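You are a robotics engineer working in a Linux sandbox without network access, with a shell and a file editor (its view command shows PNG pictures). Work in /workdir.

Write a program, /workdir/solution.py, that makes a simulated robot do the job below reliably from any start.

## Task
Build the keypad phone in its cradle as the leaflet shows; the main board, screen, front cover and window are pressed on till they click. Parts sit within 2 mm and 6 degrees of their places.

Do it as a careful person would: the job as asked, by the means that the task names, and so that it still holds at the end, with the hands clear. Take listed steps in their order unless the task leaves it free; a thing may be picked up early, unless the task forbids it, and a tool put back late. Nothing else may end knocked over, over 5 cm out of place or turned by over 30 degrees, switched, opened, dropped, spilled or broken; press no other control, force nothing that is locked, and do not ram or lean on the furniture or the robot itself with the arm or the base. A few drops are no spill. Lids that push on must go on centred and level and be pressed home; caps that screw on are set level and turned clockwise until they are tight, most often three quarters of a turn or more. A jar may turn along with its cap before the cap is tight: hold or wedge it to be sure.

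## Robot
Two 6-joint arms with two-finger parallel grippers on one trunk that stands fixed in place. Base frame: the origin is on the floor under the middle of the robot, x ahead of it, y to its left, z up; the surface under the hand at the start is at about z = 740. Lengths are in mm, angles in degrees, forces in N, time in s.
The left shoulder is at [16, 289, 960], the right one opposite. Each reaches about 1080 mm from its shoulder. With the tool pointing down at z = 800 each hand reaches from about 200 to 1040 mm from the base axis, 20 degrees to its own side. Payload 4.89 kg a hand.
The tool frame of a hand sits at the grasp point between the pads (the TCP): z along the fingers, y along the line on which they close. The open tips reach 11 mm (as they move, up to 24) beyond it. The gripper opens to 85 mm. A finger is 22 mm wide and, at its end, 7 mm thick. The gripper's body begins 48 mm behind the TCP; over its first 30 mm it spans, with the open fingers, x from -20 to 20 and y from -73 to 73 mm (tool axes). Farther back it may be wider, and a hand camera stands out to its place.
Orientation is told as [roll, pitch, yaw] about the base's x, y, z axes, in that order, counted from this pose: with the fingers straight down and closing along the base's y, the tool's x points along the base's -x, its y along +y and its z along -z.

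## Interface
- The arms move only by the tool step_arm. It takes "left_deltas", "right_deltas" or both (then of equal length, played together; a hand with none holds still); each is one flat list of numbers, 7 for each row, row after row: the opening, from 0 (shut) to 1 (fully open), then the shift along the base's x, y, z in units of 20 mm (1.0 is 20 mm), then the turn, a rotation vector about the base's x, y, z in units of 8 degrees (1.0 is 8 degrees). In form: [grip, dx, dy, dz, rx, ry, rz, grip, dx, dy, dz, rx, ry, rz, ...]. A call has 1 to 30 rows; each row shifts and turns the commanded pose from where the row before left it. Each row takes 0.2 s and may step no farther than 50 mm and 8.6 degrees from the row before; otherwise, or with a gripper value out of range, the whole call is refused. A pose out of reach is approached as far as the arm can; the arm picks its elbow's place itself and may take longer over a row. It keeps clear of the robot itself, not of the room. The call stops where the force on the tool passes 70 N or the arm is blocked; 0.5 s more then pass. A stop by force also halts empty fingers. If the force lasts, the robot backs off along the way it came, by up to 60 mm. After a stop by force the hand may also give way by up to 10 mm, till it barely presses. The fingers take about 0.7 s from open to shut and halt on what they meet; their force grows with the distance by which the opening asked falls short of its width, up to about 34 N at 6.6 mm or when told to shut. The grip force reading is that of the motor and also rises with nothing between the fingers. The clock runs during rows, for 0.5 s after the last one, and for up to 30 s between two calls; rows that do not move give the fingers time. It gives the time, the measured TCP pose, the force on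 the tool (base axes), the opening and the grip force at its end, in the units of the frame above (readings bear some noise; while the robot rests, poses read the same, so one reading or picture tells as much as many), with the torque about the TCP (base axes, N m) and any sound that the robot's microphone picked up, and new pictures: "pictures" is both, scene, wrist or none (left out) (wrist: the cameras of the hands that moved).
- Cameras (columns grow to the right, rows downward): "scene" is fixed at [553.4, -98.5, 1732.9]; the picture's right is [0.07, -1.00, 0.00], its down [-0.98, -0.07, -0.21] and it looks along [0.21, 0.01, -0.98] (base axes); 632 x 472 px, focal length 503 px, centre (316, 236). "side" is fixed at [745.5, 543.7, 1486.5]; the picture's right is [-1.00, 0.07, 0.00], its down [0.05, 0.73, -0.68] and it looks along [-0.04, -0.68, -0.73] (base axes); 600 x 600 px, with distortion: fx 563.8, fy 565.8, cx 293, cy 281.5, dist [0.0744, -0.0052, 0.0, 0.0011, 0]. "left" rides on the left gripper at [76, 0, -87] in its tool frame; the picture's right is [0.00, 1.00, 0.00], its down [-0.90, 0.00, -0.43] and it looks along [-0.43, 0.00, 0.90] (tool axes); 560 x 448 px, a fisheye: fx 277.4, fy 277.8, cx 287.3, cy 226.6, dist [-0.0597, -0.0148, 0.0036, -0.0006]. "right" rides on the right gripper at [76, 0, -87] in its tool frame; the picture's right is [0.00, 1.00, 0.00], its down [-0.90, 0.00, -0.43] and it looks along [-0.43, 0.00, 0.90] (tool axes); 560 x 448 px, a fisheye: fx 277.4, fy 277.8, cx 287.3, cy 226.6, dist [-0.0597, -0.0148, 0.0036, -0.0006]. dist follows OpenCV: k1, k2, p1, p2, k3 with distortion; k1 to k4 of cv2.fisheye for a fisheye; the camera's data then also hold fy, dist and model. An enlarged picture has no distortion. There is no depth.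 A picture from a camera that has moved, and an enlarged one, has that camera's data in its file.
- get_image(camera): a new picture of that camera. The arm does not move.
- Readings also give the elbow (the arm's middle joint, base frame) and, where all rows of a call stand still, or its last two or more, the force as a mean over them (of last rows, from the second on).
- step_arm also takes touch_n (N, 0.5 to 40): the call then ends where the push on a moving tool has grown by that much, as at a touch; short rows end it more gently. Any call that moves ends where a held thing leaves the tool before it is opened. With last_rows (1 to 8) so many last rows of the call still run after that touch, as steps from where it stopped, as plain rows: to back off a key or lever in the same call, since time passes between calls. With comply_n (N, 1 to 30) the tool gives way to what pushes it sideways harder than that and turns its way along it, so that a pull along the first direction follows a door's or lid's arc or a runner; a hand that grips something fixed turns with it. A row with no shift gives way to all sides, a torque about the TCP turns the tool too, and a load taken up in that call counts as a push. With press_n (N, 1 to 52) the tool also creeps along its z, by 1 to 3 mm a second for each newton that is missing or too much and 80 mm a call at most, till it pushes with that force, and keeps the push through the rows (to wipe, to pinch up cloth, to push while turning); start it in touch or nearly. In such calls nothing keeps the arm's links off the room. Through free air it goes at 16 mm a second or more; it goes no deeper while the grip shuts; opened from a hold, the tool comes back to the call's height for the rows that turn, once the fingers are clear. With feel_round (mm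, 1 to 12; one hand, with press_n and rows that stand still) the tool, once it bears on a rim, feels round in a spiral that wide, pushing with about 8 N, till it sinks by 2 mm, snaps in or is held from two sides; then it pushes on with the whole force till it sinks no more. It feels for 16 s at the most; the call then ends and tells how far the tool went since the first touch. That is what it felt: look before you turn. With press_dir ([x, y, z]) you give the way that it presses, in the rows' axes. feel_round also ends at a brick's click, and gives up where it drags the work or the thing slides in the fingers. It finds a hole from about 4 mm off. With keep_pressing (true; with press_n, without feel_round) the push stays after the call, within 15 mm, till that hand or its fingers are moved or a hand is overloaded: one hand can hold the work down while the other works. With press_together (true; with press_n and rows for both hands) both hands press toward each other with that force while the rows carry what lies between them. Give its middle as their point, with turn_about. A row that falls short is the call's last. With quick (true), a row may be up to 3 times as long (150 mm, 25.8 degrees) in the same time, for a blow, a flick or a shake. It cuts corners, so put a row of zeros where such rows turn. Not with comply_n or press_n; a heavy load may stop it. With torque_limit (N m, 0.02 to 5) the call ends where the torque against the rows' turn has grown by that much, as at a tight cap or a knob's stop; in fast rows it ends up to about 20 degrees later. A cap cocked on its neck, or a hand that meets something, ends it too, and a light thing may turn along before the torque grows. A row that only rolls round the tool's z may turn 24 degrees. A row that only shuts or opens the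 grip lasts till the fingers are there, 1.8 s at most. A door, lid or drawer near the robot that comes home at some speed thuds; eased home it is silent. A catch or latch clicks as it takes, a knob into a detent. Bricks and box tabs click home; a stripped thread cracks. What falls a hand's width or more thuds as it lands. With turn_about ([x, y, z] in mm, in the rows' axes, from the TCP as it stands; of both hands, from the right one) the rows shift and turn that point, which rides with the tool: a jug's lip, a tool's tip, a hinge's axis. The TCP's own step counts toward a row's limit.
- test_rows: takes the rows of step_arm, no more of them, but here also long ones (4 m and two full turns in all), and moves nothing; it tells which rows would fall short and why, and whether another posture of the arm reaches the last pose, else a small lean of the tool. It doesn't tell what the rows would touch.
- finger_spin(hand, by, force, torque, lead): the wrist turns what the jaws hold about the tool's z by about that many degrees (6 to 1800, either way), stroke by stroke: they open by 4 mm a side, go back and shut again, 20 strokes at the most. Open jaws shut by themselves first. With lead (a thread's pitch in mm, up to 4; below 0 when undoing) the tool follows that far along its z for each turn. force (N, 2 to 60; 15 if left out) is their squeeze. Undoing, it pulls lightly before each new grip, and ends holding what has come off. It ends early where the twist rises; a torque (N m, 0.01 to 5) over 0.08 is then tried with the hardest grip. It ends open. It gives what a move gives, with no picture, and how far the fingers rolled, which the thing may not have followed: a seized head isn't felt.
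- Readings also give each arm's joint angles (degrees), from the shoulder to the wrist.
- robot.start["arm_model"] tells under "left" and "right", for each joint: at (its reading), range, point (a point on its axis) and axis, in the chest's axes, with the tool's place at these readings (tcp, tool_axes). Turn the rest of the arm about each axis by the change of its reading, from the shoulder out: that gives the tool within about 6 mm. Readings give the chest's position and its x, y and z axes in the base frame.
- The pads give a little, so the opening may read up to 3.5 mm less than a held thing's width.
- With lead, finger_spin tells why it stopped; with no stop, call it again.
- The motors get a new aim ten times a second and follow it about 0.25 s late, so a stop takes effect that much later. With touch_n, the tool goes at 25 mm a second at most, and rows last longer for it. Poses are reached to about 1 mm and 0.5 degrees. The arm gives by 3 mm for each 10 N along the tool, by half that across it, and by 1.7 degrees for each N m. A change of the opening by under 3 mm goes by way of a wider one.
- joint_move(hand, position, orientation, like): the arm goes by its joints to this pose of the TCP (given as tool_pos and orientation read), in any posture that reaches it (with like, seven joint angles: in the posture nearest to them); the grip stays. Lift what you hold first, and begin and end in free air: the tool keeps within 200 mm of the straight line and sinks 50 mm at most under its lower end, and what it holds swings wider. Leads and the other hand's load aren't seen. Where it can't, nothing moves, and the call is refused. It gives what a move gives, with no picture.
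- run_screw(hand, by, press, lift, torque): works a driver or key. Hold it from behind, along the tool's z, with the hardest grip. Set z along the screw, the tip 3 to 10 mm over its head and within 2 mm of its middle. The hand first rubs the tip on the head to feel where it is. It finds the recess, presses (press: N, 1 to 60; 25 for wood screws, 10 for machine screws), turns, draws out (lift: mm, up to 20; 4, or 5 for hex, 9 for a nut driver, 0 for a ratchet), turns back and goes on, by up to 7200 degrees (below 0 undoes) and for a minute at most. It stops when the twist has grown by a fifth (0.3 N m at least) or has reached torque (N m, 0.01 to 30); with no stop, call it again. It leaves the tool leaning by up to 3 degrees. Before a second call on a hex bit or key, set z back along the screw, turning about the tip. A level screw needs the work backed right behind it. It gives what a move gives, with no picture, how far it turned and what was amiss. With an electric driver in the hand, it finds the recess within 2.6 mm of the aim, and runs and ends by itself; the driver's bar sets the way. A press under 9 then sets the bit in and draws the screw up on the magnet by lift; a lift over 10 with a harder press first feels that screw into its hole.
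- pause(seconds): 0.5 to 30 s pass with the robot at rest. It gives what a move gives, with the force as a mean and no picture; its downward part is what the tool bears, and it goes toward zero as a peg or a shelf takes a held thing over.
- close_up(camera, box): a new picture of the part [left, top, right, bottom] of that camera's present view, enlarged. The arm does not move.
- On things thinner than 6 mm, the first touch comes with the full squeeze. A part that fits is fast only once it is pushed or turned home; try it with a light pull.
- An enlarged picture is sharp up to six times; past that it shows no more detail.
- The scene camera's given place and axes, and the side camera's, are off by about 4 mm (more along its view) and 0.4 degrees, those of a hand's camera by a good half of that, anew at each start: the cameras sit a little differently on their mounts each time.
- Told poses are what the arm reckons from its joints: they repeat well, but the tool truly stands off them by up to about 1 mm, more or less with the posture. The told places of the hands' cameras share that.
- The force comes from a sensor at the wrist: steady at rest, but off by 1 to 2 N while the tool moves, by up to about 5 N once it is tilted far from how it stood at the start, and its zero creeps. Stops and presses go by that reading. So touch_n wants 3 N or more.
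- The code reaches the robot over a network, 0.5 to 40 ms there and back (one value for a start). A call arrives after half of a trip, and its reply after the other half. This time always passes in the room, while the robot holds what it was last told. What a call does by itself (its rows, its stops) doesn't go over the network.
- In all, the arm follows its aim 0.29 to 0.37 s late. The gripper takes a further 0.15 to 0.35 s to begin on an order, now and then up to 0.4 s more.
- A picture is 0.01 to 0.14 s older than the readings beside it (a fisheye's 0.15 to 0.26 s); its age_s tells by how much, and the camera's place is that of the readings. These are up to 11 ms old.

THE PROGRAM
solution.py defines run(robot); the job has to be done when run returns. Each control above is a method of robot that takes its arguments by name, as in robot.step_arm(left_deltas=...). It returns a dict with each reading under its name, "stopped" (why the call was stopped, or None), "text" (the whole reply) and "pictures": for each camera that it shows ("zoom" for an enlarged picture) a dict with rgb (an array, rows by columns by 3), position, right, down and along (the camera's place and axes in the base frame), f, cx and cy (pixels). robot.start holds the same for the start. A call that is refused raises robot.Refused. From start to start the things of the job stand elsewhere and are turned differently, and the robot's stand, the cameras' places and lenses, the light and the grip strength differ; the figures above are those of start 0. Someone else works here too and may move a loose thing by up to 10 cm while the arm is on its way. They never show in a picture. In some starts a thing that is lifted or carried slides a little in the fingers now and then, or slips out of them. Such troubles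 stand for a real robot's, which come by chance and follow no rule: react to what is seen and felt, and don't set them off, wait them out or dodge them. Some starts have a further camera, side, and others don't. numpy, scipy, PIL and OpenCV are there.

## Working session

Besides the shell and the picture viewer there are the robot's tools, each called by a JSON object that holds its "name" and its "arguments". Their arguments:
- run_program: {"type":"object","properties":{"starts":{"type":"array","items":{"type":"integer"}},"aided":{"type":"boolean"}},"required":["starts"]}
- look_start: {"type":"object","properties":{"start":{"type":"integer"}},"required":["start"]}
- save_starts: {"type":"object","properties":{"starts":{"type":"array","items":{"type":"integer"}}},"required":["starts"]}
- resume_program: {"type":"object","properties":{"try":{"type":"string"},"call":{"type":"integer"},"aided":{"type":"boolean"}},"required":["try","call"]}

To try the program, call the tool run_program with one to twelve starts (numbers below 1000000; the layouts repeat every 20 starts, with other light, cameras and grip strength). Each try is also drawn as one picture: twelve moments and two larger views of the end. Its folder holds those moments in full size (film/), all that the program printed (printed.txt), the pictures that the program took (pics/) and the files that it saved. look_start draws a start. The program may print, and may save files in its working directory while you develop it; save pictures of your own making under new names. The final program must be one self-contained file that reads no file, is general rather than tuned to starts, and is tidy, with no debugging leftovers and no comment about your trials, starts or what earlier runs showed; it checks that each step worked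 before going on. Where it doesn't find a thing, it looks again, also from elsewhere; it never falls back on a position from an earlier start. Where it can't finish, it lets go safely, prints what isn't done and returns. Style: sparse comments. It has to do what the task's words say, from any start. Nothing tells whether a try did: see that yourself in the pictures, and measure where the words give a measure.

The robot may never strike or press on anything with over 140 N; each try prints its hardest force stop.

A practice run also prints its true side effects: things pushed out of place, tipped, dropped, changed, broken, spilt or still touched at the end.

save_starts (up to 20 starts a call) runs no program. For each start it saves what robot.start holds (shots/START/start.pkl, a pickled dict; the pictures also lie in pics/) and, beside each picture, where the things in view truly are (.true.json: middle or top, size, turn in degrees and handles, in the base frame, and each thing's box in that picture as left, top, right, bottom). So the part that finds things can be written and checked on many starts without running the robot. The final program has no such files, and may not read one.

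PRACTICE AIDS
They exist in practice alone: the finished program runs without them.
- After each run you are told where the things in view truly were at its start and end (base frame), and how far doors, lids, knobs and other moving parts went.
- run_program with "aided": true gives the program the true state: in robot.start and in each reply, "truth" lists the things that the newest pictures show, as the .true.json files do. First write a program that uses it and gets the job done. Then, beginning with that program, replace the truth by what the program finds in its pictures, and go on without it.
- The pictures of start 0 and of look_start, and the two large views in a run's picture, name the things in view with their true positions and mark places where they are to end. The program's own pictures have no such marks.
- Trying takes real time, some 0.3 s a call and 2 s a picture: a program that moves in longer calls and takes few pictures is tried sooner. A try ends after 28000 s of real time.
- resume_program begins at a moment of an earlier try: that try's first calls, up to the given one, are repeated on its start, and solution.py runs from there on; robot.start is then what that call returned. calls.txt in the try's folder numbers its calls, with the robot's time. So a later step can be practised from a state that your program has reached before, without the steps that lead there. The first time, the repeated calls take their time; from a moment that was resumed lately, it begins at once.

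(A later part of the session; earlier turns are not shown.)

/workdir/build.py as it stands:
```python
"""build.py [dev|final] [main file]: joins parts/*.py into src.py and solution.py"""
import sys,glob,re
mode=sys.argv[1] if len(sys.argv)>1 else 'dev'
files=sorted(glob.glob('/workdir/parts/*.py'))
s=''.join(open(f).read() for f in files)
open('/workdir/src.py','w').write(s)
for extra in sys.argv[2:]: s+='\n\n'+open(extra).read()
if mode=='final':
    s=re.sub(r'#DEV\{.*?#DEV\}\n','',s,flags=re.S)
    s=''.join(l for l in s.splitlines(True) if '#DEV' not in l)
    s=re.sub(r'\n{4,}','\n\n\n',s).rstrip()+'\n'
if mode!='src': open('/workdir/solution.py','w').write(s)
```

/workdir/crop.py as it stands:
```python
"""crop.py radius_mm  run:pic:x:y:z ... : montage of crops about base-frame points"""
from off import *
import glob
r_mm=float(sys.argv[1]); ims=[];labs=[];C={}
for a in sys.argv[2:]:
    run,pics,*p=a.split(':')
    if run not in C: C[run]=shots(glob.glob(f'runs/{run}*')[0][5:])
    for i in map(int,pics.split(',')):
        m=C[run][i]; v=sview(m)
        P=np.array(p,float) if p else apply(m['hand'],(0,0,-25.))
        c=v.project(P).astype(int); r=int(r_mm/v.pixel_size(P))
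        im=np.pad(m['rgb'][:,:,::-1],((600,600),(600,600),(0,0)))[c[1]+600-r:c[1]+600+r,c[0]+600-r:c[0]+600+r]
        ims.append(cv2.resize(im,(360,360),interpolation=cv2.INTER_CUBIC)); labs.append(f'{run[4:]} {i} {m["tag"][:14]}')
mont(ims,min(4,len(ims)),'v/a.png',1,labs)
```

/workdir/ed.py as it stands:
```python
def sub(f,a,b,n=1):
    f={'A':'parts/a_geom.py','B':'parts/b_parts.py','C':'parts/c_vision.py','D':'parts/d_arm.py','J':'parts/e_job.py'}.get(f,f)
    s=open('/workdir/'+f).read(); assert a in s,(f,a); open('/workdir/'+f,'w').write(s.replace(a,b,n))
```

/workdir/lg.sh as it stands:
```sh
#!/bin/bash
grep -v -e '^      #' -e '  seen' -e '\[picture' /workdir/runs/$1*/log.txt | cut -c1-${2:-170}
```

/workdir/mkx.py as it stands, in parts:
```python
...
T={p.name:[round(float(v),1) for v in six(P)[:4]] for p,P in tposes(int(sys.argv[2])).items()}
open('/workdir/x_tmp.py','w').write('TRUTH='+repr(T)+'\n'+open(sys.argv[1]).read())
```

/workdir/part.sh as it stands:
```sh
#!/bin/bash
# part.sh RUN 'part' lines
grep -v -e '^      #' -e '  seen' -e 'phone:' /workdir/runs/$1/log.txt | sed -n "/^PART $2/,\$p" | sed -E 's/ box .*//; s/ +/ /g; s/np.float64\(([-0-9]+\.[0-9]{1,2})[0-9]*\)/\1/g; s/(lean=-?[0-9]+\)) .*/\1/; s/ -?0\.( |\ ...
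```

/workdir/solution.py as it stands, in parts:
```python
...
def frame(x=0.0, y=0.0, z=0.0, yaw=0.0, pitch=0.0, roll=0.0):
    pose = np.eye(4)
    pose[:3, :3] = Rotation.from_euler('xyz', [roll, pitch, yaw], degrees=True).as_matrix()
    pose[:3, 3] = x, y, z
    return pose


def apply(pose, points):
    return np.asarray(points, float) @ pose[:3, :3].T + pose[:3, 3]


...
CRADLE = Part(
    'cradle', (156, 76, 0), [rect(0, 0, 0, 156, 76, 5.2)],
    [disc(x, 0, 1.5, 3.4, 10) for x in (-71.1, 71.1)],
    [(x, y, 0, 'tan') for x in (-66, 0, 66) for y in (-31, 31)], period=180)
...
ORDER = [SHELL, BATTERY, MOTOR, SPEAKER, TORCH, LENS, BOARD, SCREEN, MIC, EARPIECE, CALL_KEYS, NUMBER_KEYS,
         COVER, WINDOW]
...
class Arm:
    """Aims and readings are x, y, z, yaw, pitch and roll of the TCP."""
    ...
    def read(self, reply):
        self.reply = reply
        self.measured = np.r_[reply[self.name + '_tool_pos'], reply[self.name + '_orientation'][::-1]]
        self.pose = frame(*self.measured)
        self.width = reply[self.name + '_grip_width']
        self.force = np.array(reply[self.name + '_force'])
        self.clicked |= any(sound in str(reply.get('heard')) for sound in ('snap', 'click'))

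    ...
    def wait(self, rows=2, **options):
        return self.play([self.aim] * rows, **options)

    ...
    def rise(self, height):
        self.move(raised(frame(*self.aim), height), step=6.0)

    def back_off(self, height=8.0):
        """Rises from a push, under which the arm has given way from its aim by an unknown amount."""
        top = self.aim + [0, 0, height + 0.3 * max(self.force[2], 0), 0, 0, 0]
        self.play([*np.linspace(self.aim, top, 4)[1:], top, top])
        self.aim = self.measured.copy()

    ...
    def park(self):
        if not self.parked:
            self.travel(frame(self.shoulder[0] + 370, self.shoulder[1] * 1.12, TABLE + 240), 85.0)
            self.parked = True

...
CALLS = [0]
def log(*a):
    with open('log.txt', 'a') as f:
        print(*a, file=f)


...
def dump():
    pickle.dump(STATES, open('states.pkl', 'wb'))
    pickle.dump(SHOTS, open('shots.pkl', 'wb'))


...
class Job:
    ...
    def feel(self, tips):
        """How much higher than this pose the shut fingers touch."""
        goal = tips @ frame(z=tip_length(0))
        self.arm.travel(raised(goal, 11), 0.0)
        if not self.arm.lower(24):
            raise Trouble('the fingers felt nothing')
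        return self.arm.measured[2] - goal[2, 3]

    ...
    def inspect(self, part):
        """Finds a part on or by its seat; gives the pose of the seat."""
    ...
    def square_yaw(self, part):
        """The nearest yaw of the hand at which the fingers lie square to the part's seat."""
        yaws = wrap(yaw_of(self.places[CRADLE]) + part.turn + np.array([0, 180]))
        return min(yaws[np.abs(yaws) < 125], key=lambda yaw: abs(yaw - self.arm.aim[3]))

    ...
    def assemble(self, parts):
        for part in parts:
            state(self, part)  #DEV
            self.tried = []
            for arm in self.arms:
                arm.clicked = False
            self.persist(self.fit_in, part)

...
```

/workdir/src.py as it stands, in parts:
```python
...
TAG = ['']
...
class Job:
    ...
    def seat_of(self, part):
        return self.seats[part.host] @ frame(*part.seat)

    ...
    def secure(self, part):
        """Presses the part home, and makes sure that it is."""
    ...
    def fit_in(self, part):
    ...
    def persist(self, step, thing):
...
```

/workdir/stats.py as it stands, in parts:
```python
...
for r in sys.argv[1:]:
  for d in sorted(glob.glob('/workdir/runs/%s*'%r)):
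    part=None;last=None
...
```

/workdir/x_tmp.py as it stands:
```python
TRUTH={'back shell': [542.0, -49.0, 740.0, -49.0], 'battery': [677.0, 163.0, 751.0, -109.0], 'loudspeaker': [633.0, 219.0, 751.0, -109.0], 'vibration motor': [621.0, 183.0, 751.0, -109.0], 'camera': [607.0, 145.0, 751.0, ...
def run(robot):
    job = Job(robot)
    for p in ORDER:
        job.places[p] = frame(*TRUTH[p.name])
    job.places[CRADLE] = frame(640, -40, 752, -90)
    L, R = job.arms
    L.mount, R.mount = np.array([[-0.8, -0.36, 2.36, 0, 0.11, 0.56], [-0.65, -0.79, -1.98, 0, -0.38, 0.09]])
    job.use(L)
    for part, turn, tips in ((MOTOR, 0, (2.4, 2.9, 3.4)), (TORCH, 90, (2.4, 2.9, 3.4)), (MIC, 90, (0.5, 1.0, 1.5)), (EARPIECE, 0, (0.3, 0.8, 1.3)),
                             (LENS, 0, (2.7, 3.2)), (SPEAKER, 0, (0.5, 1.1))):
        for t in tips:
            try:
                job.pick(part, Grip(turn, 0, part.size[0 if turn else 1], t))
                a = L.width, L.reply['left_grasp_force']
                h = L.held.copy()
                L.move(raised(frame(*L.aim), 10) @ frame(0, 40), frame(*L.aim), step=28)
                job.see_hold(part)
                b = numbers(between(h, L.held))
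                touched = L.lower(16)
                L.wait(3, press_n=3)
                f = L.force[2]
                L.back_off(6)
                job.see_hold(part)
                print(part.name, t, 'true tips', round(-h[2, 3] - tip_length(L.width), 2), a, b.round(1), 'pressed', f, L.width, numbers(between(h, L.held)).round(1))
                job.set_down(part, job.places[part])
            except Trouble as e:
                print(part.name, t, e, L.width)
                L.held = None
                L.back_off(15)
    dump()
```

View /workdir/runs/034_start29/film.png

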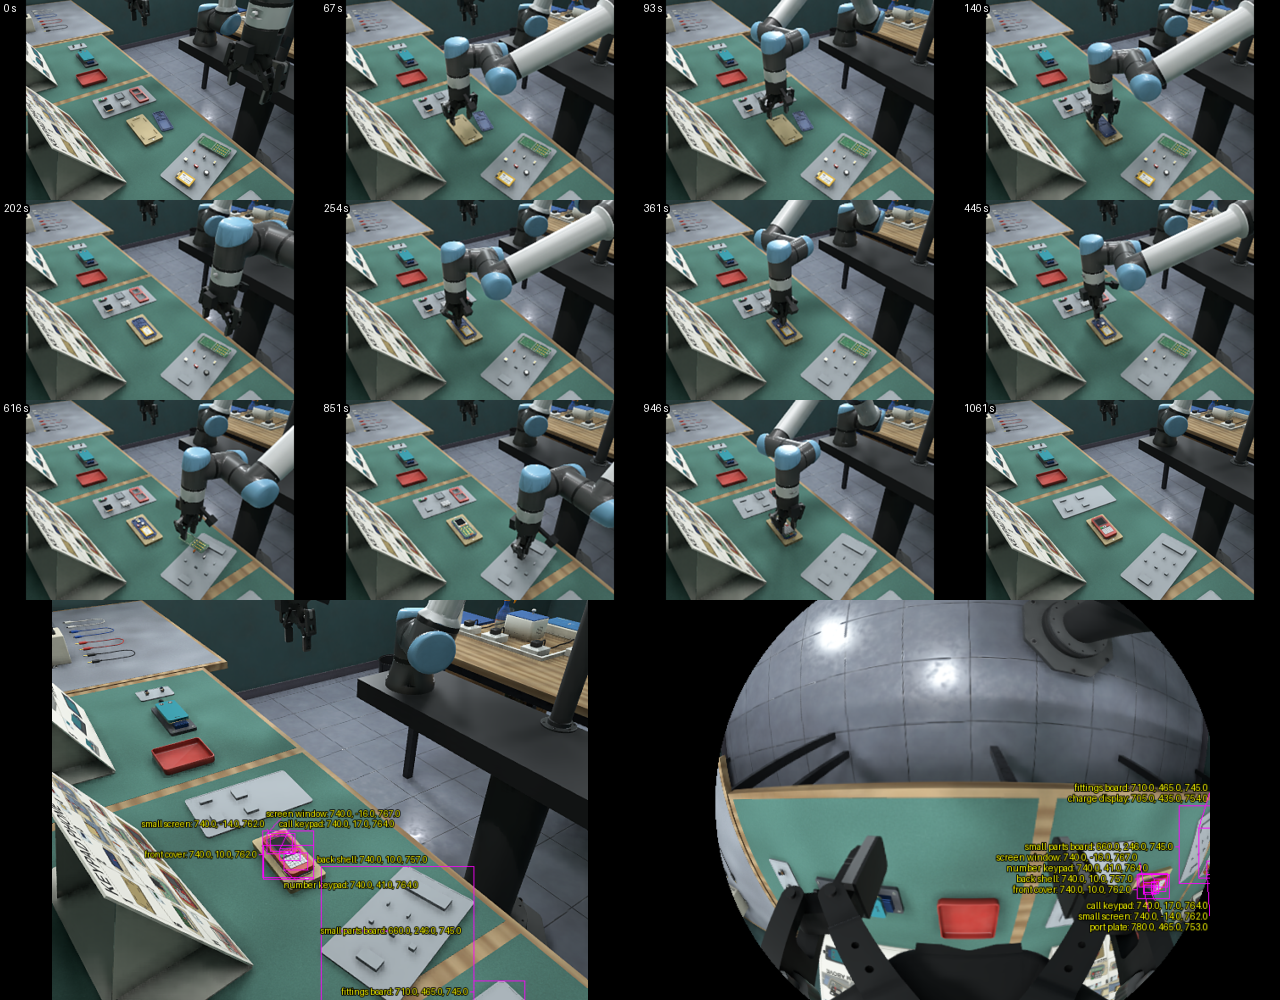

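```bash
cd /workdir && ./part.sh 034_start29 'microphone' 22; grep -n -B6 'TROUBLE the fingers missed the loudspeaker' runs/034_start29/log.txt | cut -c1-220; grep -n -B5 'TROUBLE the fingers missed the main' runs/034_start29/log.txt | cut -c1-220;  grep -n -B4 -A3 'DOWN torch' runs/034_start29/log.txt | cut -c1-220; python3 crop.py 14 034_start29:57 034_start29:58 034_start29:59 034_start29:67
```

```text
PART microphone <94>
 seek microphone 0.88 [653.17 200.13 746.35 -73.34 0 0. ] <95>
 locate microphone 0.99 [650.73 201.25 750.9 -73.13 0 0. ] moved [-1.77 -2.01 4.55 0.21] 
 felt 0.51 pose [650.61 201.2 751.42 -73.17 0 0. ] 1.0
 grip Grip(turn=90, shift=0, width=5.08, tips=0.1, lean=0) <96>
 open fingers 1.0 [ 0.51 0.03 -24.08 -90.03 -0.1 0.1 ]  <97>
 in hand 0.92 [ 0.57 -0.17 0 -0.01 0.01 0 ] w 5.2 24.5 <98> <99>
 in hand 0.79 [-0.05 0.03 0 -0. 0.01 0 ] w 5.2 24.8
 DOWN microphone False [-0.37 -0.59 1.8 -0.05 0.2 -0.01] F [0.2 0.4 2. ] <100>
 INSPECT microphone 0.9 0.97 [ 0.28 0.17 -3.2 ]
 TAP microphone 0.3 False
PART earpiece <101>
 seek earpiece 0.92 [640.22 239.21 749.04 -73.78 0 -0. ] <102>
 locate earpiece 0.97 [639.02 239.31 751.4 -73.26 0 -0. ] moved [-0.43 -1.13 2.35 0.52] 
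 felt 0.47 pose [638.98 239.42 751.87 -73.2 0 -0. ] 1.0
 grip Grip(turn=0, shift=7.3, width=14.1, tips=-0.1, lean=0) <103>
 open fingers 0.9 [ -6.51 -0.05 -24.07 -0.05 -0.3 0 ]  <104>
 in hand 0.85 [-0.11 0.12 0 -0.01 0.02 0 ] w 14.1 9.9 <105> <106>
 in hand 0.89 [-0.04 0.02 0 -0.02 0.04 0 ] w 14.1 9.9
 DOWN earpiece False [ 0.09 0.25 2.24 -0.09 0.24 0 ] F [0.2 0.5 1.4] <107>
 INSPECT earpiece 0.84 0.95 [ 0.11 -0.38 -0.32]
 TAP earpiece 0.45 False
199-      #135 l t=272.4 n=5 at [676.5 290.3 784.2 -90.3  -0.1  -0.3] err [ 0.5  0.1 -0.6  0.  -0.1 -0.3] F [-0.1 -0.2  0.2] o=27.1 w=28.1 g=0.1   
200-      #136 l t=274.2 n=6 at [676.1 289.7 776.3 -90.3  -0.1  -0.3] err [ 0.  -0.5  0.2  0.  -0.1 -0.3] F [-0.4 -0.5  0.6] o=27.1 w=28.1 g=0.0 {'touch_n': 3.0}  
201-    [picture 42 locate loudspeaker box [250, 225, 330, 305] f 1866.5]
202-  open fingers 0.95 [ -0.49  -0.04 -24.48  -0.04   0.1    0.3 ] 
203-      #138 l t=276.0 n=3 at [676.2 289.7 777.7 -90.3  -0.1  -0.2] err [ 0.1 -0.5  1.6  0.  -0.1 -0.2] F [ 0.4 -1.2  4.6] o=14.6 w=15.5 g=2.1   
204-      #139 l t=278.1 n=3 at [676.3 289.8 778.1 -90.3  -0.1  -0.2] err [ 0.2 -0.4  2.   0.  -0.1 -0.2] F [ 0.3 -0.3  0.1] o=27.1 w=27.4 g=0.1   
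205:TROUBLE the fingers missed the loudspeaker
480-      #325 l t=637.2 n=5 at [626.3 161.5 767.7 -79.4   4.8  -6.8] err [ 0.1  0.2  2.4 -0.1  0.   0.1] F [-0.5 -0.7  1.3] o=54.0 w=54.8 g=0.1 {'touch_n': 3.0} stopped in row 5 (left hand): the force on the tool change
481-    [picture 79 locate main board box [222, 141, 358, 352] f 668.9]
482-  open fingers 0.93 [  0.2   -0.27 -20.79   0.01  -0.07  -0.16] grounded
483-      #327 l t=639.1 n=3 at [627.7 160.9 770.2 -79.4   4.8  -6.5] err [ 1.5 -0.4  2.5 -0.1  0.   0.4] F [2.6 0.1 6.3] o=40.0 w=40.7 g=2.2   
484-      #328 l t=641.2 n=3 at [627.8 160.9 770.5 -79.4   4.8  -6.6] err [ 1.6 -0.4  2.8 -0.1  0.   0.3] F [-0.2 -0.7  0.8] o=54.0 w=54.8 g=0.1   
485:TROUBLE the fingers missed the main board
296-      #203 l t=396.9 n=7 at [740.1 -40.1 788.   -0.3  -0.2   0. ] err [-0.   0.2  0.1 -0.  -0.2 -0. ] F [0.2 0.3 0.5] o=2.6 w=5.9 g=25.6   
297-    [picture 57 place torch lamp box [250, 225, 330, 305] f 1866.5]
298-  in hand 0.96 [ 0.   -0.05  0.    0.   -0.01  0.01] w 5.9 25.6
299-      #205 l t=399.5 n=8 at [740.3 -40.1 782.4  -0.3  -0.2   0. ] err [ 0.2  0.1  0.8 -0.  -0.1 -0. ] F [0.1 0.3 2.2] o=2.6 w=5.9 g=25.9 {'touch_n': 3.0}  
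300:  DOWN torch lamp False [-0.15  0.33  2.5  -0.03  0.01  0.21] F [0.1 0.3 2.2]
301-      #206 l t=400.7 n=3 at [740.4 -39.8 782.4  -0.3  -0.2   0. ] err [ 0.3  0.4  0.8 -0.  -0.1 -0. ] F [0.3 1.  3.3] o=7.4 w=7.8 g=0.0   
302-      #207 l t=402.4 n=5 at [740.1 -39.8 795.2  -0.3  -0.2   0. ] err [-0.   0.4 -0.4 -0.  -0.1 -0. ] F [0.3 0.2 0.2] o=7.4 w=8.1 g=0.0   
303-      #208 l t=404.2 n=6 at [790.  -40.7 806.   -0.3  -0.1   0.1] err [-0.6 -0.  -0.   0.1 -0.1  0.1] F [0.1 0.2 0.1] o=85.0 w=85.1 g=0.1   
--
388-      #264 r t=525.2 n=4 at [738.8 -40.8 785.3  -0.5   0.    0. ] err [-0.1  0.3 -0.1  0.  -0.  -0. ] F [-0.1 -0.3 -0.7] o=2.6 w=5.9 g=25.4   
389-      #265 r t=527.1 n=5 at [739.1 -40.7 782.1  -0.5   0.   -0.1] err [ 0.2  0.4  0.7  0.  -0.  -0.1] F [-0.5  0.6  1.1] o=2.6 w=5.9 g=25.9 {'touch_n': 3.0} stopped in row 5 (right hand): the force on the tool change
390-      #266 r t=528.5 n=4 at [739.3 -40.7 785.9  -0.5   0.    0. ] err [ 0.1  0.7 -0.2  0.  -0.  -0. ] F [-0.2 -0.1 -0.2] o=2.6 w=5.9 g=25.4   
391-      #267 r t=530.3 n=6 at [739.6 -40.8 782.3  -0.5   0.    0. ] err [ 0.4  0.5  0.9  0.  -0.  -0. ] F [-0.5  0.2  0.6] o=2.6 w=5.9 g=26.0 {'touch_n': 3.0} stopped in row 6 (right hand): the force on the tool change
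392:  DOWN torch lamp True [-0.24  0.08  2.6  -0.02 -0.   -0.02] F [-0.5  0.2  0.6]
393-      #268 r t=531.5 n=3 at [739.6 -40.8 782.4  -0.5   0.    0. ] err [ 0.4  0.5  0.1  0.  -0.  -0. ] F [-0.4  0.2  0.5] o=7.4 w=8.1 g=0.0   
394-      #269 r t=533.2 n=5 at [739.  -40.5 796.2  -0.5   0.    0. ] err [-0.2  0.8 -0.1  0.  -0.  -0. ] F [-0.6  0.2 -0.6] o=7.4 w=8.1 g=0.1   
395-      #270 r t=535.0 n=6 at [790.  -40.7 805.8  -0.5   0.1  -0.1] err [ 0.4  0.6 -0.2 -0.1  0.1 -0.1] F [ 0.  -0.2 -0.2] o=85.0 w=85.1 g=0.0   
```

```bash
cd /workdir && cat crop.py bias.py; python3 bias.py 034; for s in 31 32 33; do grep -e TROUBLE -e COAX runs/034_start$s/log.txt | cut -c1-140; done; ./part.sh 034_start31 'back shell' 24
```

```text
"""crop.py radius_mm  run:pic:x:y:z ... : montage of crops about base-frame points"""
from off import *
import glob
r_mm=float(sys.argv[1]); ims=[];labs=[];C={}
for a in sys.argv[2:]:
    run,pics,*p=a.split(':')
    if run not in C: C[run]=shots(glob.glob(f'runs/{run}*')[0][5:])
    for i in map(int,pics.split(',')):
        m=C[run][i]; v=sview(m)
        P=np.array(p,float) if p else apply(m['hand'],(0,0,-25.))
        c=v.project(P).astype(int); r=int(r_mm/v.pixel_size(P))
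        im=np.pad(m['rgb'][:,:,::-1],((600,600),(600,600),(0,0)))[c[1]+600-r:c[1]+600+r,c[0]+600-r:c[0]+600+r]
        ims.append(cv2.resize(im,(360,360),interpolation=cv2.INTER_CUBIC)); labs.append(f'{run[4:]} {i} {m["tag"][:14]}')
mont(ims,min(4,len(ims)),'v/a.png',1,labs)
import re,glob,collections,sys,numpy as np
np.set_printoptions(suppress=True,precision=2,linewidth=200)
R=collections.defaultdict(list); D=collections.defaultdict(list)
for pat in sys.argv[1:]:
  for d in sorted(glob.glob(f'runs/{pat}*/log.txt')):
    L=open(d).read().splitlines(); ins=None; down=None
    for i,l in enumerate(L):
        m=re.match(r'  DOWN (.*) (True|False) \[(.*?)\]',l)
        if m: down=list(map(float,m[3].split())); D[m[1]].append(down+[m[2]=='True'])
        m=re.match(r'  INSPECT (.*) ([\d.]+) ([\d.]+) \[(.*)\]',l)
        if m: ins=m
        m=re.match(r'  TAP (.*) (-?[\d.]+) ',l)
        if m and float(m[2])<1.2 and float(ins[2])>.6: R[m[1]].append(list(map(float,ins[4].split()))+[float(m[2])])
for k in D:
    v=np.array(R[k]); d=np.array(D[k])
    print(f'{k:16}',len(v),'seen mean',v.mean(0),'sd',v.std(0),'| down xyz',d[:,:3].mean(0),'sd',d[:,:3].std(0),'touch',int(d[:,-1].sum()),len(d))
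back shell       4 seen mean [-0.07  0.01 -0.04  0.2 ] sd [0.34 0.26 0.11 0.19] | down xyz [-0.02  0.1   0.6 ] sd [0.19 0.25 0.24] touch 0 4
battery          4 seen mean [-0.22 -0.04 -0.    0.38] sd [0.17 0.18 0.09 0.11] | down xyz [0.08 0.06 3.13] sd [0.23 0.37 0.12] touch 0 4
vibration motor  4 seen mean [-0.31  0.11 -0.06  0.44] sd [0.12 0.5  0.28 0.12] | down xyz [-0.16  0.07  1.71] sd [0.08 0.19 0.15] touch 0 4
loudspeaker      4 seen mean [-0.4   0.06 -0.75  0.4 ] sd [0.11 0.03 0.25 0.07] | down xyz [0.   0.15 4.3 ] sd [0.14 0.03 0.21] touch 0 4
torch lamp       4 seen mean [-0.19 -0.07 -0.22  0.4 ] sd [0.19 0.13 0.44 0.07] | down xyz [-0.14  0.01  2.5 ] sd [0.21 0.22 0.11] touch 3 5
camera           4 seen mean [-0.17  0.06 -0.02  0.28] sd [0.26 0.15 0.3  0.18] | down xyz [ 0.15 -0.02  2.75] sd [0.19 0.17 0.24] touch 0 4
main board       4 seen mean [-0.08  0.03 -0.16  0.13] sd [0.2  0.17 0.1  0.13] | down xyz [0.08 0.14 2.07] sd [0.03 0.12 0.18] touch 0 4
screen           4 seen mean [ 0.02 -0.15  0.17  0.35] sd [0.15 0.21 0.06 0.21] | down xyz [0.04 0.04 2.16] sd [0.3  0.17 0.28] touch 0 4
microphone       4 seen mean [ 0.21 -0.04 -2.5   0.3 ] sd [0.08 0.15 1.57 0.07] | down xyz [-0.14 -0.05  1.88] sd [0.13 0.32 0.15] touch 2 4
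earpiece         4 seen mean [ 0.07 -0.17  0.09  0.55] sd [0.14 0.24 0.54 0.12] | down xyz [0.   0.14 2.53] sd [0.15 0.18 0.83] touch 2 4
call keypad      4 seen mean [ 0.02 -0.01  0.14  0.34] sd [0.19 0.08 0.38 0.1 ] | down xyz [-0.12 -0.15  2.55] sd [0.22 0.14 0.08] touch 1 4
number keypad    4 seen mean [ 0.4  -0.05 -0.06  0.5 ] sd [0.3  0.34 0.31 0.15] | down xyz [-0.03 -0.05  2.88] sd [0.19 0.15 0.13] touch 0 4
front cover      4 seen mean [ 0.28 -0.08  0.11  0.88] sd [0.29 0.21 0.29 0.15] | down xyz [-0.18  0.1   2.42] sd [0.1  0.17 1.98] touch 1 4
window           3 seen mean [-0.74 -0.26 -0.11  0.4 ] sd [1.12 0.56 0.15 0.08] | down xyz [-0.07  0.02  3.39] sd [0.33 0.16 0.16] touch 0 4
TROUBLE the back shell was not under the fingers
TROUBLE the back shell was not where it had been
  COAX loudspeaker [ 0.2   1.32  0.    0.    0.   -0.  ] excess 0.6
  COAX loudspeaker [-0.28 -1.32  1.08 -0.5  -0.    0.  ] excess 0.5
  COAX window [-2.39  0.58  2.6   0.27 -0.01  0.  ] excess 0.4
  COAX earpiece [ 0.84 -0.01 -0.12 -9.85  0.    0.  ] excess 2.55
  COAX window [ 0.34  0.08  0.85 -2.11 -0.01 -0.  ] excess 0.2
PART back shell <20>
 locate back shell 0.93 [776.69 119. 739.41 -89.2 0 0. ] moved [-1.68 0.81 -0.68 -0.02] 
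TROUBLE the back shell was not under the fingers
PART back shell <21>
 locate back shell 0.0 [776.69 119. 739.41 -89.2 0 0. ] moved [0. 0 0. 0]  <22>
 seek back shell 0.73 [817.13 56.73 738.74 -88.1 0 -0. ] <23>
 seek back shell 0.73 [817.13 56.73 738.74 -88.1 0 -0. ] <24>
 seek back shell 0.73 [817.13 56.73 738.74 -88.1 0 -0. ] <25>
 seek back shell 0.73 [817.13 56.73 738.74 -88.1 0 -0. ] <26>
 seek back shell 0.73 [817.13 56.73 738.74 -88.1 0 -0. ] <27>
 seek back shell 0.73 [817.13 56.73 738.74 -88.1 0 -0. ] <28>
 seek back shell 0.73 [817.13 56.73 738.74 -88.1 0 -0. ] <29>
 seek back shell 0.73 [817.13 56.73 738.74 -88.1 0 -0. ] <30>
 seek back shell 0.73 [817.13 56.73 738.74 -88.1 0 -0. ]
TROUBLE the back shell was not where it had been
PART back shell <31>
 locate back shell 0.91 [819.15 55. 739.46 -87.97 0 0. ] moved [1.8 1.95 0.72 0.12] 
 felt 0.16 pose [819.14 55.03 739.61 -87.98 0 0. ] 0.91
 grip Grip(turn=0, shift=0, width=50, tips=1.3, lean=0) <32>
 open fingers 0.96 [ -0.4 -0.42 -21.99 0 -0.1 -0.1 ]  <33>
 in hand 0.96 [ 0.1 -0.02 -0.29 -0.15 -0.21 0.22] w 49.9 7.5 <34> <35>
 in hand 0.96 [ 0.01 -0.01 -0.01 0 -0.21 0.22] w 49.9 7.5
 DOWN back shell False [-0.2 -0.32 0.2 -0.06 -0.21 0.22] F [0.8 0.6 0.5] <36>
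 INSPECT back shell 0.94 0.66 [-0.49 -0.17 -0.05]
```

View /workdir/v/a.png

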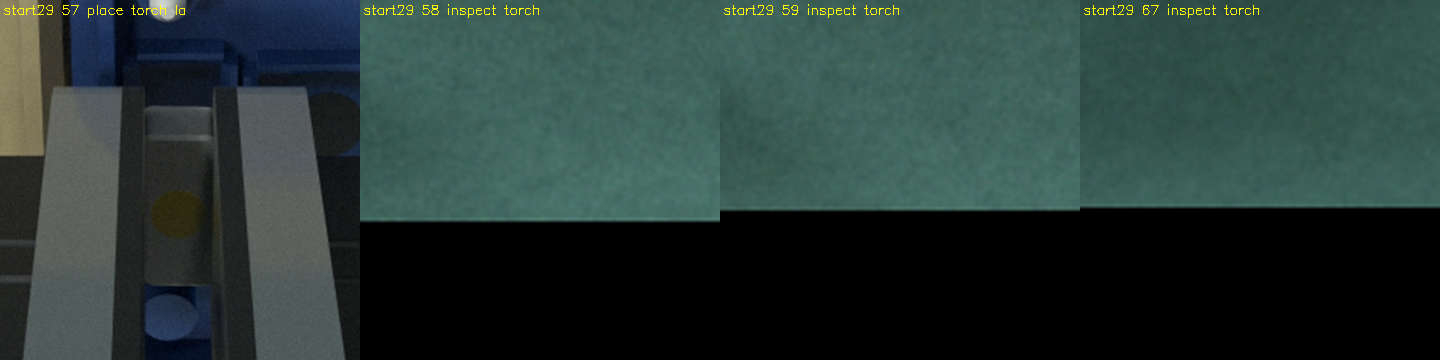

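```bash
cd /workdir && python3 crop.py 12 034_start29:58,59,60,61,62,64,66,67:740:-41:757 && cp v/a.png v/b.png; grep -A1 -e "^SPEAKER" -e "SHELL, (19" -e "SHELL, (51" parts_029/b_parts.py | grep SHELL; ls -la --time-style=full-iso runs/034_start*/printed.txt; sed -n '/COAX torch/,+3p' runs/034_start29/log.txt | cut -c1-200 | head -14
```

```text
    SHELL, (19, 13, 1.5), (7, 1.5), drop=2.7, period=180)
    SHELL, (19, -8, 1.5), (18.1, -0.2), rim=2.9, drop=4.6, period=1)
    SHELL, (51, 0, 1.5), (6.1, 1.5), turn=90, drop=2.9, period=180)
-rw-r--r-- 1 agent agent 222 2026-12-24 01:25:25.792096743 +0000 runs/034_start29/printed.txt
-rw-r--r-- 1 agent agent 122 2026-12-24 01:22:42.900104058 +0000 runs/034_start31/printed.txt
-rw-r--r-- 1 agent agent  20 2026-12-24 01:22:38.720717750 +0000 runs/034_start32/printed.txt
-rw-r--r-- 1 agent agent  20 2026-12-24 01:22:13.101363166 +0000 runs/034_start33/printed.txt
  COAX torch lamp [ 0.02  0.03 -0.    0.13  0.    0.  ] excess 2.1
      #215 l t=422.1 n=25 at [740.2 -41.5 785.7  -0.3  -0.2   0.1] err [-0.3 -0.1  1.1  0.1 -0.2  0.1] F [0.5 0.2 3.1] o=0.0 w=0.0 g=14.7 {'press_n': 3}  
      #216 l t=423.7 n=5 at [740.2 -41.5 793.7  -0.3  -0.1   0.1] err [-0.3 -0.1  0.2  0.1 -0.1  0.1] F [0.  0.4 0.4] o=0.0 w=0.0 g=14.9   
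      #217 l t=425.6 n=6 at [790.4 -41.1 806.4  -0.3   0.3  -0.2] err [-0.   0.5  0.4  0.1  0.3 -0.2] F [-0.2  0.   0.8] o=85.0 w=85.1 g=0.1   
  COAX torch lamp [ 0.61 -0.17 -0.23 -0.16 -0.   -0.  ] excess 2.4
      #224 l t=443.4 n=25 at [741.  -40.9 785.6  -0.7   0.1   0.1] err [ 0.8  0.2  0.7 -0.3  0.1  0.1] F [0.5 0.  0.9] o=0.0 w=0.0 g=21.8 {'press_n': 3}  
      #225 l t=445.1 n=5 at [740.8 -40.8 793.   -0.7   0.1   0.1] err [ 0.6  0.3 -0.2 -0.3  0.1  0.1] F [0.6 0.3 0.1] o=0.0 w=0.0 g=21.8   
      #226 l t=446.9 n=6 at [789.1 -42.1 806.3  -0.2   0.1   0.1] err [-1.  -0.5  0.3  0.2  0.1  0.1] F [-0.2  0.1  0.5] o=85.0 w=85.1 g=0.0   
  COAX torch lamp [ 0.6   0.38 -0.08  0.31 -0.    0.  ] excess 2.5
      #233 l t=464.9 n=25 at [740.3 -41.4 785.6  -0.2  -0.1   0. ] err [ 0.2 -0.1  0.6  0.1 -0.1 -0. ] F [1.4 0.6 2.7] o=0.0 w=0.0 g=21.7 {'press_n': 3}  
      #234 l t=466.6 n=5 at [740.1 -41.5 793.6  -0.2   0.    0. ] err [-0.  -0.2 -0.2  0.1 -0.  -0. ] F [ 0.  -0.4  0.5] o=0.0 w=0.0 g=21.2   
      #235 l t=468.4 n=6 at [790.3 -41.4 806.2  -0.2   0.    0.1] err [-0.   0.2  0.2  0.2  0.   0.1] F [ 0.1 -0.3  0.2] o=85.0 w=85.1 g=0.1   
```

View /workdir/v/b.png

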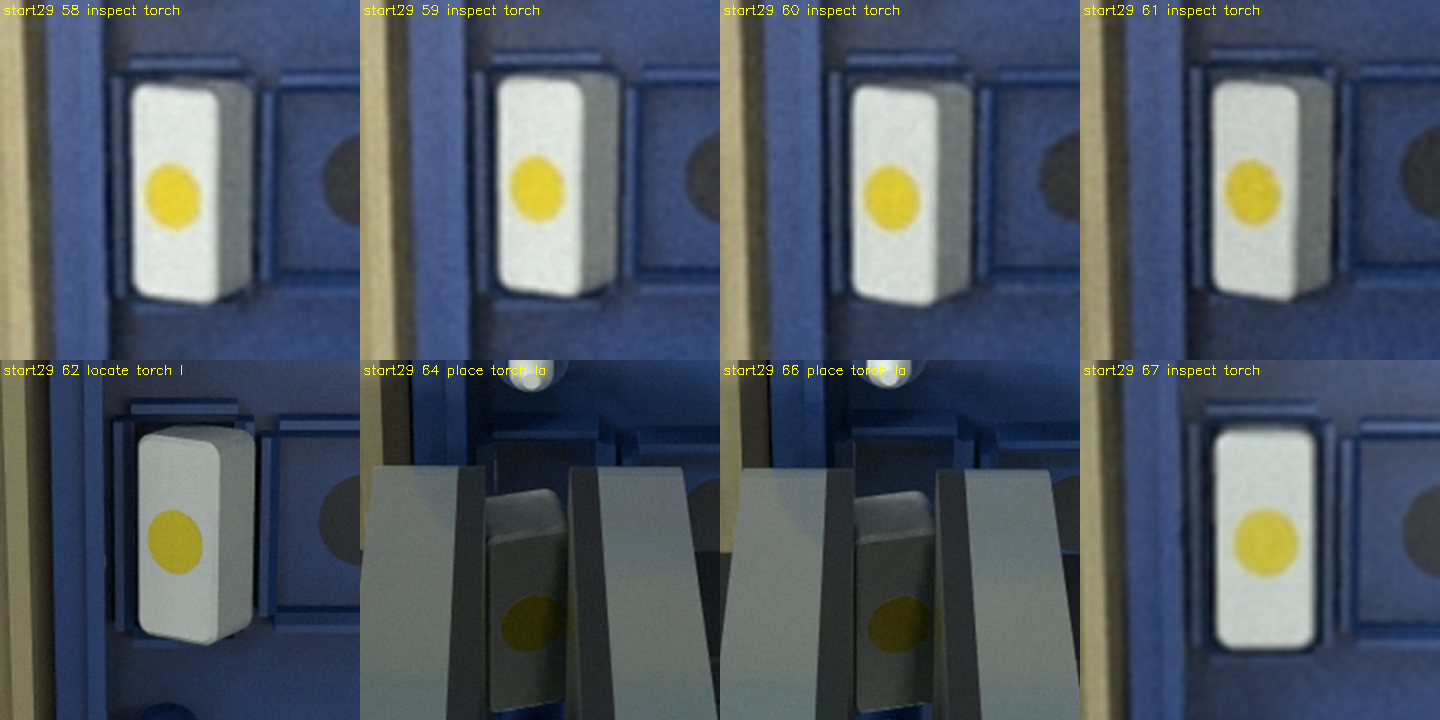

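```bash
cd /workdir && cat > resume.py <<'EOF'
"""resume.py RUN 'part name' [n parts] [call] [body file]: builds a solution.py that goes on from that try's state"""
import sys,glob,pickle,base64,subprocess,textwrap
d=glob.glob('/workdir/runs/%s*'%sys.argv[1])[0]
S=pickle.load(open(d+'/states.pkl','rb')); name=[k for k in S if sys.argv[2] in k][0]; s=S[name]
n=int(sys.argv[3]) if len(sys.argv)>3 else 99
mid=len(sys.argv)>4 and int(sys.argv[4])
if mid: s['call']=mid
body=open(sys.argv[5]).read() if len(sys.argv)>5 else 'job.assemble(ORDER[k:k + %d])'%n
open('/workdir/x_tmp.py','w').write('''
def run(robot):
    import base64
    s = pickle.loads(base64.b64decode(%r))
    P = {p.name: p for p in ORDER + [CRADLE]}
    job = Job.__new__(Job)
    job.arms = []
    CALLS[0] = s['call']
    for v, lens in zip(s['arms'], s['lens']):
        a = Arm.__new__(Arm); vars(a).update(v); a.robot = robot; a.lens = dict(lens, rgb=np.zeros((448, 560, 3))); a.reply = robot.start
        job.arms.append(a)
    job.arm = job.arms[s['arm']]
    job.places = {P[k]: v for k, v in s['places'].items()}
    job.seats = {P[k]: v for k, v in s['seats'].items()}
    job.kit = s['kit']; job.tried = []; job.homes = {P[k]: v for k, v in s.get('homes', {}).items()}
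    part = P[%r]; k = ORDER.index(part)
    if %r:
        reply = robot.pause(seconds=0.5); CALLS[0] += 1
        for a in job.arms:
            a.read(reply); a.aim = a.measured.copy(); a.opening = a.width; a.parked = a.measured[2] > 950
        job.arm = min(job.arms, key=lambda a: a.measured[2])
    try:
%s
    except Trouble as t:
        print(t)
    finally:
        dump()
    for arm in job.arms:
        arm.park()
'''%(base64.b64encode(pickle.dumps(s)),name,bool(mid),textwrap.indent(body,' '*8)))
subprocess.run(['python3','build.py','dev','x_tmp.py'])
print(d.split('/')[-1],'call',s['call'],name)
EOF
cat > x_body.py <<'EOF'
seat = job.inspect(part); arm = job.arm
excess = job.feel(frame(*apply(seat, part.press), job.square_yaw(part)))
log('  TAP', round(excess, 2))
for force in (5, 8, 12, 18):
    arm.wait(6, press_n=force)
    log('  press', force, round(arm.tip_height - apply(seat, part.press)[2], 2), arm.force)
arm.back_off()
job.inspect(part)
log('  TAP', round(job.feel(frame(*apply(seat, part.press), job.square_yaw(part))), 2))
arm.rise(8)
EOF
python3 - <<'EOF'
from ed import sub
sub('B',"(18.1, 0.1), rim=2.9, drop=3.8","(18.1, -0.3), rim=2.9, drop=4.5")
EOF
python3 resume.py 034_start29 torch 1 207 x_body.py
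```

```text
034_start29 call 207 torch lamp
```

{"name": "resume_program", "arguments": {"try": "034_start29", "call": 207}}

```text
start 29: the program ran to its end; ended at 434 s after 16 calls; force stops 0; side effects: none; picture: runs/035_start29/film.png
truly, at the start (base frame, mm): back shell middle [650.0, 3.0, 745.0], turned -102.0 degrees; slim battery middle [744.0, 271.0, 754.0], turned -73.0 degrees; round loudspeaker middle [676.0, 290.0, 754.0], turned -73.0 degrees; vibration motor middle [687.0, 254.0, 754.0], turned -73.0 degrees; square camera middle [698.0, 215.0, 754.0], turned -73.0 degrees; torch lamp middle [628.0, 276.0, 754.0], turned -73.0 degrees; earpiece middle [639.0, 239.0, 753.0], turned -73.0 degrees; microphone middle [651.0, 201.0, 753.0], turned -73.0 degrees; number keypad middle [730.0, -168.0, 754.0], turned -92.0 degrees; call keypad middle [803.0, -248.0, 754.0], turned -92.0 degrees; main board middle [579.0, 221.0, 752.0], turned -73.0 degrees; small screen middle [805.0, -178.0, 753.0], turned -92.0 degrees; front cover middle [647.0, -202.0, 749.0], turned -92.0 degrees; screen window middle [728.0, -236.0, 752.0], turned -92.0 degrees; small parts board middle [660.0, 246.0, 745.0], turned -73.0 degrees; charge display middle [705.0, 435.0, 754.0], turned -90.0 degrees
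truly, at the end (base frame, mm): back shell middle [740.0, 9.0, 757.0], turned -90.0 degrees; slim battery middle [740.0, 32.0, 756.0], turned -90.0 degrees; round loudspeaker middle [732.0, -9.0, 756.0], turned -76.0 degrees; vibration motor middle [753.0, -9.0, 756.0], turned -91.0 degrees; square camera middle [698.0, 215.0, 754.0], turned -73.0 degrees; torch lamp middle [740.0, -40.0, 757.0], turned -90.0 degrees; earpiece middle [639.0, 239.0, 753.0], turned -73.0 degrees; microphone middle [651.0, 201.0, 753.0], turned -73.0 degrees; number keypad middle [730.0, -168.0, 754.0], turned -92.0 degrees; call keypad middle [803.0, -248.0, 754.0], turned -92.0 degrees; main board middle [579.0, 221.0, 752.0], turned -73.0 degrees; small screen middle [805.0, -178.0, 753.0], turned -92.0 degrees; front cover middle [647.0, -202.0, 749.0], turned -92.0 degrees; screen window middle [728.0, -236.0, 752.0], turned -92.0 degrees; charging board middle [705.0, 497.0, 758.0], turned -90.0 degrees; charge display middle [705.0, 435.0, 754.0], turned -90.0 degrees
```

```bash
cd /workdir && ./lg.sh 035 120 | grep -v phone:
```

```text
  INSPECT torch lamp 0.63 0.82 [ 0.    0.01 -0.01]
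  TAP 2.2
  press 5 2.0 [-0.7  1.2  4.3]
  press 8 1.8 [-0.2  3.   6.9]
  press 12 1.7 [-1.5  4.1 11.7]
  press 18 1.4 [-2.9  5.2 16.3]
  INSPECT torch lamp 0.83 0.84 [ 0.63 -0.13  0.4 ]
  TAP 2.5
```

```bash
cd /workdir && grep -A5 'DOWN vibration' runs/029_start28/log.txt | cut -c1-150 | head -8; grep -A4 'DOWN microphone' runs/029_start27/log.txt | cut -c1-150 | head -30
cat > x_body.py <<'EOF'
def step(part):
    if 'go' not in TAG:
        TAG.append('go'); return job.secure(part)
    job.fit_in(part)
job.places[part] = job.places[CRADLE] @ job.seat_of(part)
job.persist(step, part)
EOF
python3 resume.py 029_start28 motor 1 139 x_body.py
```

```text
  DOWN vibration motor False [ 0.05  0.1   2.54 -0.05 -0.25  0.19] F [ 0.  -0.6  0.5]
      #138 l t=266.9 n=3 at [752.2 -58.5 781.8 -89.9  -0.3   0.2] err [-0.3  0.1 -0.  -0.1 -0.2  0.1] F [-0.8 -0.8  0.3] o=8.3 w=8.7 g=0.0   
      #139 l t=268.5 n=5 at [752.3 -58.7 796.2 -89.9  -0.3   0.2] err [-0.2 -0.1  0.4 -0.1 -0.2  0.1] F [ 0.4 -0.3 -0.6] o=8.3 w=9.3 g=0.1   
      #140 l t=270.4 n=6 at [ 752.6 -108.9  805.9  -89.8   -0.1   -0.2] err [-0.   0.3 -0.1  0.2 -0.1 -0.2] F [ 0.2 -0.9  0.7] o=85.0 w=85.2 g=0.0   
    [picture 42 inspect vibration motor box [185, 0, 342, 272] f 381.3]
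  phone: cradle 1.0 [-0.04  0.11 -0.   -0.01]
  DOWN microphone False [ 0.14 -0.28  2.6   0.01 -0.1  -0.13] F [ 0.3 -0.1 -0.3]
      #388 r t=770.7 n=3 at [735.9 -39.5 787.3  90.    0.1   0.1] err [-0.3 -0.1  0.3  0.   0.   0.1] F [ 0.3 -0.4 -0.4] o=13.9 w=14.5 g=0.0   
      #389 r t=772.4 n=5 at [735.7 -39.5 800.9  90.    0.1   0.1] err [-0.5 -0.1 -0.1  0.   0.   0.1] F [ 0.3 -0.1 -0.7] o=13.9 w=14.5 g=0.0   
      #390 r t=774.2 n=6 at [736.6  12.8 806.1  90.   -0.1  -0.1] err [ 0.1  0.5  0.1  0.  -0.1 -0.1] F [ 0.2 -0.6 -0.4] o=85.0 w=84.8 g=0.2   
    [picture 91 inspect microphone box [198, 0, 359, 217] f 457.6]
029_start28 call 139 vibration motor
```

{"name": "resume_program", "arguments": {"try": "029_start28", "call": 139}}

```text
start 28: the program ran to its end; ended at 421 s after 74 calls; force stops 0; side effects: none; picture: runs/036_start28/film.png
truly, at the start (base frame, mm): back shell middle [591.0, 2.0, 745.0], turned -13.0 degrees; slim battery middle [771.0, 147.0, 754.0], turned -92.0 degrees; round loudspeaker middle [712.0, 186.0, 754.0], turned -92.0 degrees; vibration motor middle [711.0, 149.0, 754.0], turned -92.0 degrees; square camera middle [709.0, 109.0, 754.0], turned -92.0 degrees; torch lamp middle [662.0, 188.0, 754.0], turned -92.0 degrees; earpiece middle [661.0, 150.0, 753.0], turned -92.0 degrees; number keypad middle [662.0, -180.0, 754.0], turned -87.0 degrees; call keypad middle [742.0, -254.0, 754.0], turned -87.0 degrees; main board middle [598.0, 152.0, 752.0], turned -92.0 degrees; small screen middle [737.0, -184.0, 753.0], turned -87.0 degrees; front cover middle [583.0, -236.0, 749.0], turned 72.0 degrees; screen window middle [666.0, -248.0, 752.0], turned -87.0 degrees; fascia parts board middle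 [654.0, -217.0, 745.0], turned -87.0 degrees; small parts board middle [683.0, 149.0, 745.0], turned -92.0 degrees; charge display middle [705.0, 385.0, 754.0], turned -90.0 degrees
truly, at the end (base frame, mm): back shell middle [740.0, -40.0, 757.0], turned -90.0 degrees; slim battery middle [741.0, -17.0, 756.0], turned -90.0 degrees; round loudspeaker middle [712.0, 186.0, 754.0], turned -92.0 degrees; vibration motor middle [753.0, -58.0, 756.0], turned -90.0 degrees; square camera middle [709.0, 109.0, 754.0], turned -92.0 degrees; torch lamp middle [662.0, 188.0, 754.0], turned -92.0 degrees; earpiece middle [661.0, 150.0, 753.0], turned -92.0 degrees; microphone middle [659.0, 110.0, 753.0], turned -92.0 degrees; number keypad middle [662.0, -180.0, 754.0], turned -87.0 degrees; call keypad middle [742.0, -254.0, 754.0], turned -87.0 degrees; main board middle [598.0, 152.0, 752.0], turned -92.0 degrees; small screen middle [737.0, -184.0, 753.0], turned -87.0 degrees; front cover middle [583.0, -236.0, 749.0], turned 72.0 degrees; screen window middle [666.0, -248.0, 752.0], turned -87.0 degrees; button cap middle [638.0, 415.0, 756.0], turned -90.0 degrees; power bank lid middle [620.0, 640.0, 747.0], turned -90.0 degrees
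Trouble: the vibration motor does not show upright in its seat.
```

```bash
cd /workdir && ./lg.sh 036 130 | grep -v phone: | sed -E 's/ +/ /g'; grep -c picture runs/036_start28/log.txt
```

```text
 INSPECT vibration motor 0.68 0.25 [ 0.48 -0.81 -0.31]
TROUBLE the vibration motor does not show upright in its seat
PART vibration motor
 locate vibration motor 0.88 [753.48 -58.84 754.08 -90.45 0. 0. ] moved [-0.51 0.83 0.67 -0.16] (14, 4.76, 7)
 felt -1.06 pose [753.9 -59.04 753.02 -90.38 0. 0. ] 0.9
 grip Grip(turn=0, shift=0, width=4.76, tips=np.float64(4.499814558930507), lean=0) [1.1 1.8 3.82 1.95 3.67 3.82 3.82 1.64 1.91
 open fingers 0.9 [ 0.35 0.66 -28.89 179.72 0. 0.2 ] 
 locate vibration motor 0.92 [560.65 -79.43 738.81 165.15 0. -0. ] moved [-0.48 -0.72 -1.19 0.15] (14, 4.76, 7)
 felt 0.71 pose [560.45 -79.38 739.52 165.19 -0. 0. ] 0.98
 open fingers 0.9 [ 11.04 0.04 -24.39 -90.06 0.1 58. ] grounded
 locate vibration motor 0.99 [562.43 -73.83 741.16 165.03 0. -0. ] moved [-0.49 -5.88 1.64 -0.16] 
 felt -1.2 pose [562.72 -73.85 739.96 164.97 0. -0. ] 1.0
 grip Grip(turn=0, shift=0, width=7, tips=2.0, lean=0) [0.28 0.7 0.85 0.85 0.7 0.85 0.85 1.34 1.34]
 open fingers 0.92 [ -0.04 -0.19 -26.04 -179.76 -0. 0.2 ] 
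 in hand 0.91 [-0.64 0.15 -0. -0.03 0. -0.01] w 6.8 8.4
 in hand 0.91 [ 0. -0.01 -0. -0.04 0.03 -0. ] w 6.8 8.1
 DOWN vibration motor False [-0.5 0.21 2.14 -0.02 -0.13 0. ] F [-0.7 -1.1 -0.5]
 INSPECT vibration motor 1.0 0.98 [-0.19 -0.21 -0.22]
 TAP vibration motor 0.44 False
12
```

```bash
cd /workdir && python3 resume.py 029_start27 microphone 1 389 x_body.py
```

```text
029_start27 call 389 microphone
```

{"name": "resume_program", "arguments": {"try": "029_start27", "call": 389}}

```text
start 27: the program ran to its end; ended at 1002 s after 108 calls; force stops 0; side effects: none; picture: runs/037_start27/film.png
truly, at the start (base frame, mm): back shell middle [618.0, -103.0, 745.0], turned 129.0 degrees; slim battery middle [739.0, 119.0, 754.0], turned -82.0 degrees; round loudspeaker middle [674.0, 148.0, 754.0], turned -82.0 degrees; vibration motor middle [679.0, 111.0, 754.0], turned -82.0 degrees; square camera middle [685.0, 71.0, 754.0], turned -82.0 degrees; torch lamp middle [625.0, 141.0, 754.0], turned -82.0 degrees; earpiece middle [630.0, 104.0, 753.0], turned -82.0 degrees; microphone middle [635.0, 64.0, 753.0], turned -82.0 degrees; number keypad middle [744.0, -293.0, 754.0], turned -108.0 degrees; call keypad middle [791.0, -391.0, 754.0], turned -108.0 degrees; main board middle [567.0, 95.0, 752.0], turned -82.0 degrees; small screen middle [813.0, -324.0, 753.0], turned -108.0 degrees; front cover middle [655.0, -302.0, 749.0], turned -108.0 degrees; screen window middle [723.0, -358.0, 752.0], turned -108.0 degrees; small parts board middle [652.0, 107.0, 745.0], turned -82.0 degrees; fascia parts board middle [723.0, -324.0, 745.0], turned -108.0 degrees
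truly, at the end (base frame, mm): back shell middle [740.0, -90.0, 757.0], turned -90.0 degrees; slim battery middle [740.0, -68.0, 756.0], turned -90.0 degrees; round loudspeaker middle [732.0, -108.0, 756.0], turned -80.0 degrees; vibration motor middle [753.0, -109.0, 756.0], turned -90.0 degrees; square camera middle [740.0, -128.0, 756.0], turned -90.0 degrees; torch lamp middle [740.0, -140.0, 756.0], turned -90.0 degrees; earpiece middle [630.0, 104.0, 753.0], turned -82.0 degrees; microphone middle [736.0, -37.0, 762.0], turned 90.0 degrees; number keypad middle [744.0, -293.0, 754.0], turned -108.0 degrees; call keypad middle [791.0, -391.0, 754.0], turned -108.0 degrees; main board middle [740.0, -90.0, 761.0], turned -90.0 degrees; small screen middle [740.0, -114.0, 762.0], turned -90.0 degrees; front cover middle [655.0, -302.0, 749.0], turned -108.0 degrees; screen window middle [723.0, -358.0, 752.0], turned -108.0 degrees; power bank lid middle [620.0, 590.0, 747.0], turned -90.0 degrees; button cap middle [638.0, 365.0, 756.0], turned -90.0 degrees
Trouble: the microphone does not show upright in its seat.
Trouble: the fingers missed the microphone.
Trouble: the fingers missed the microphone.
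Trouble: the fingers missed the microphone.
Trouble: stopped in row 12 (right hand): the held thing left the tool.
```

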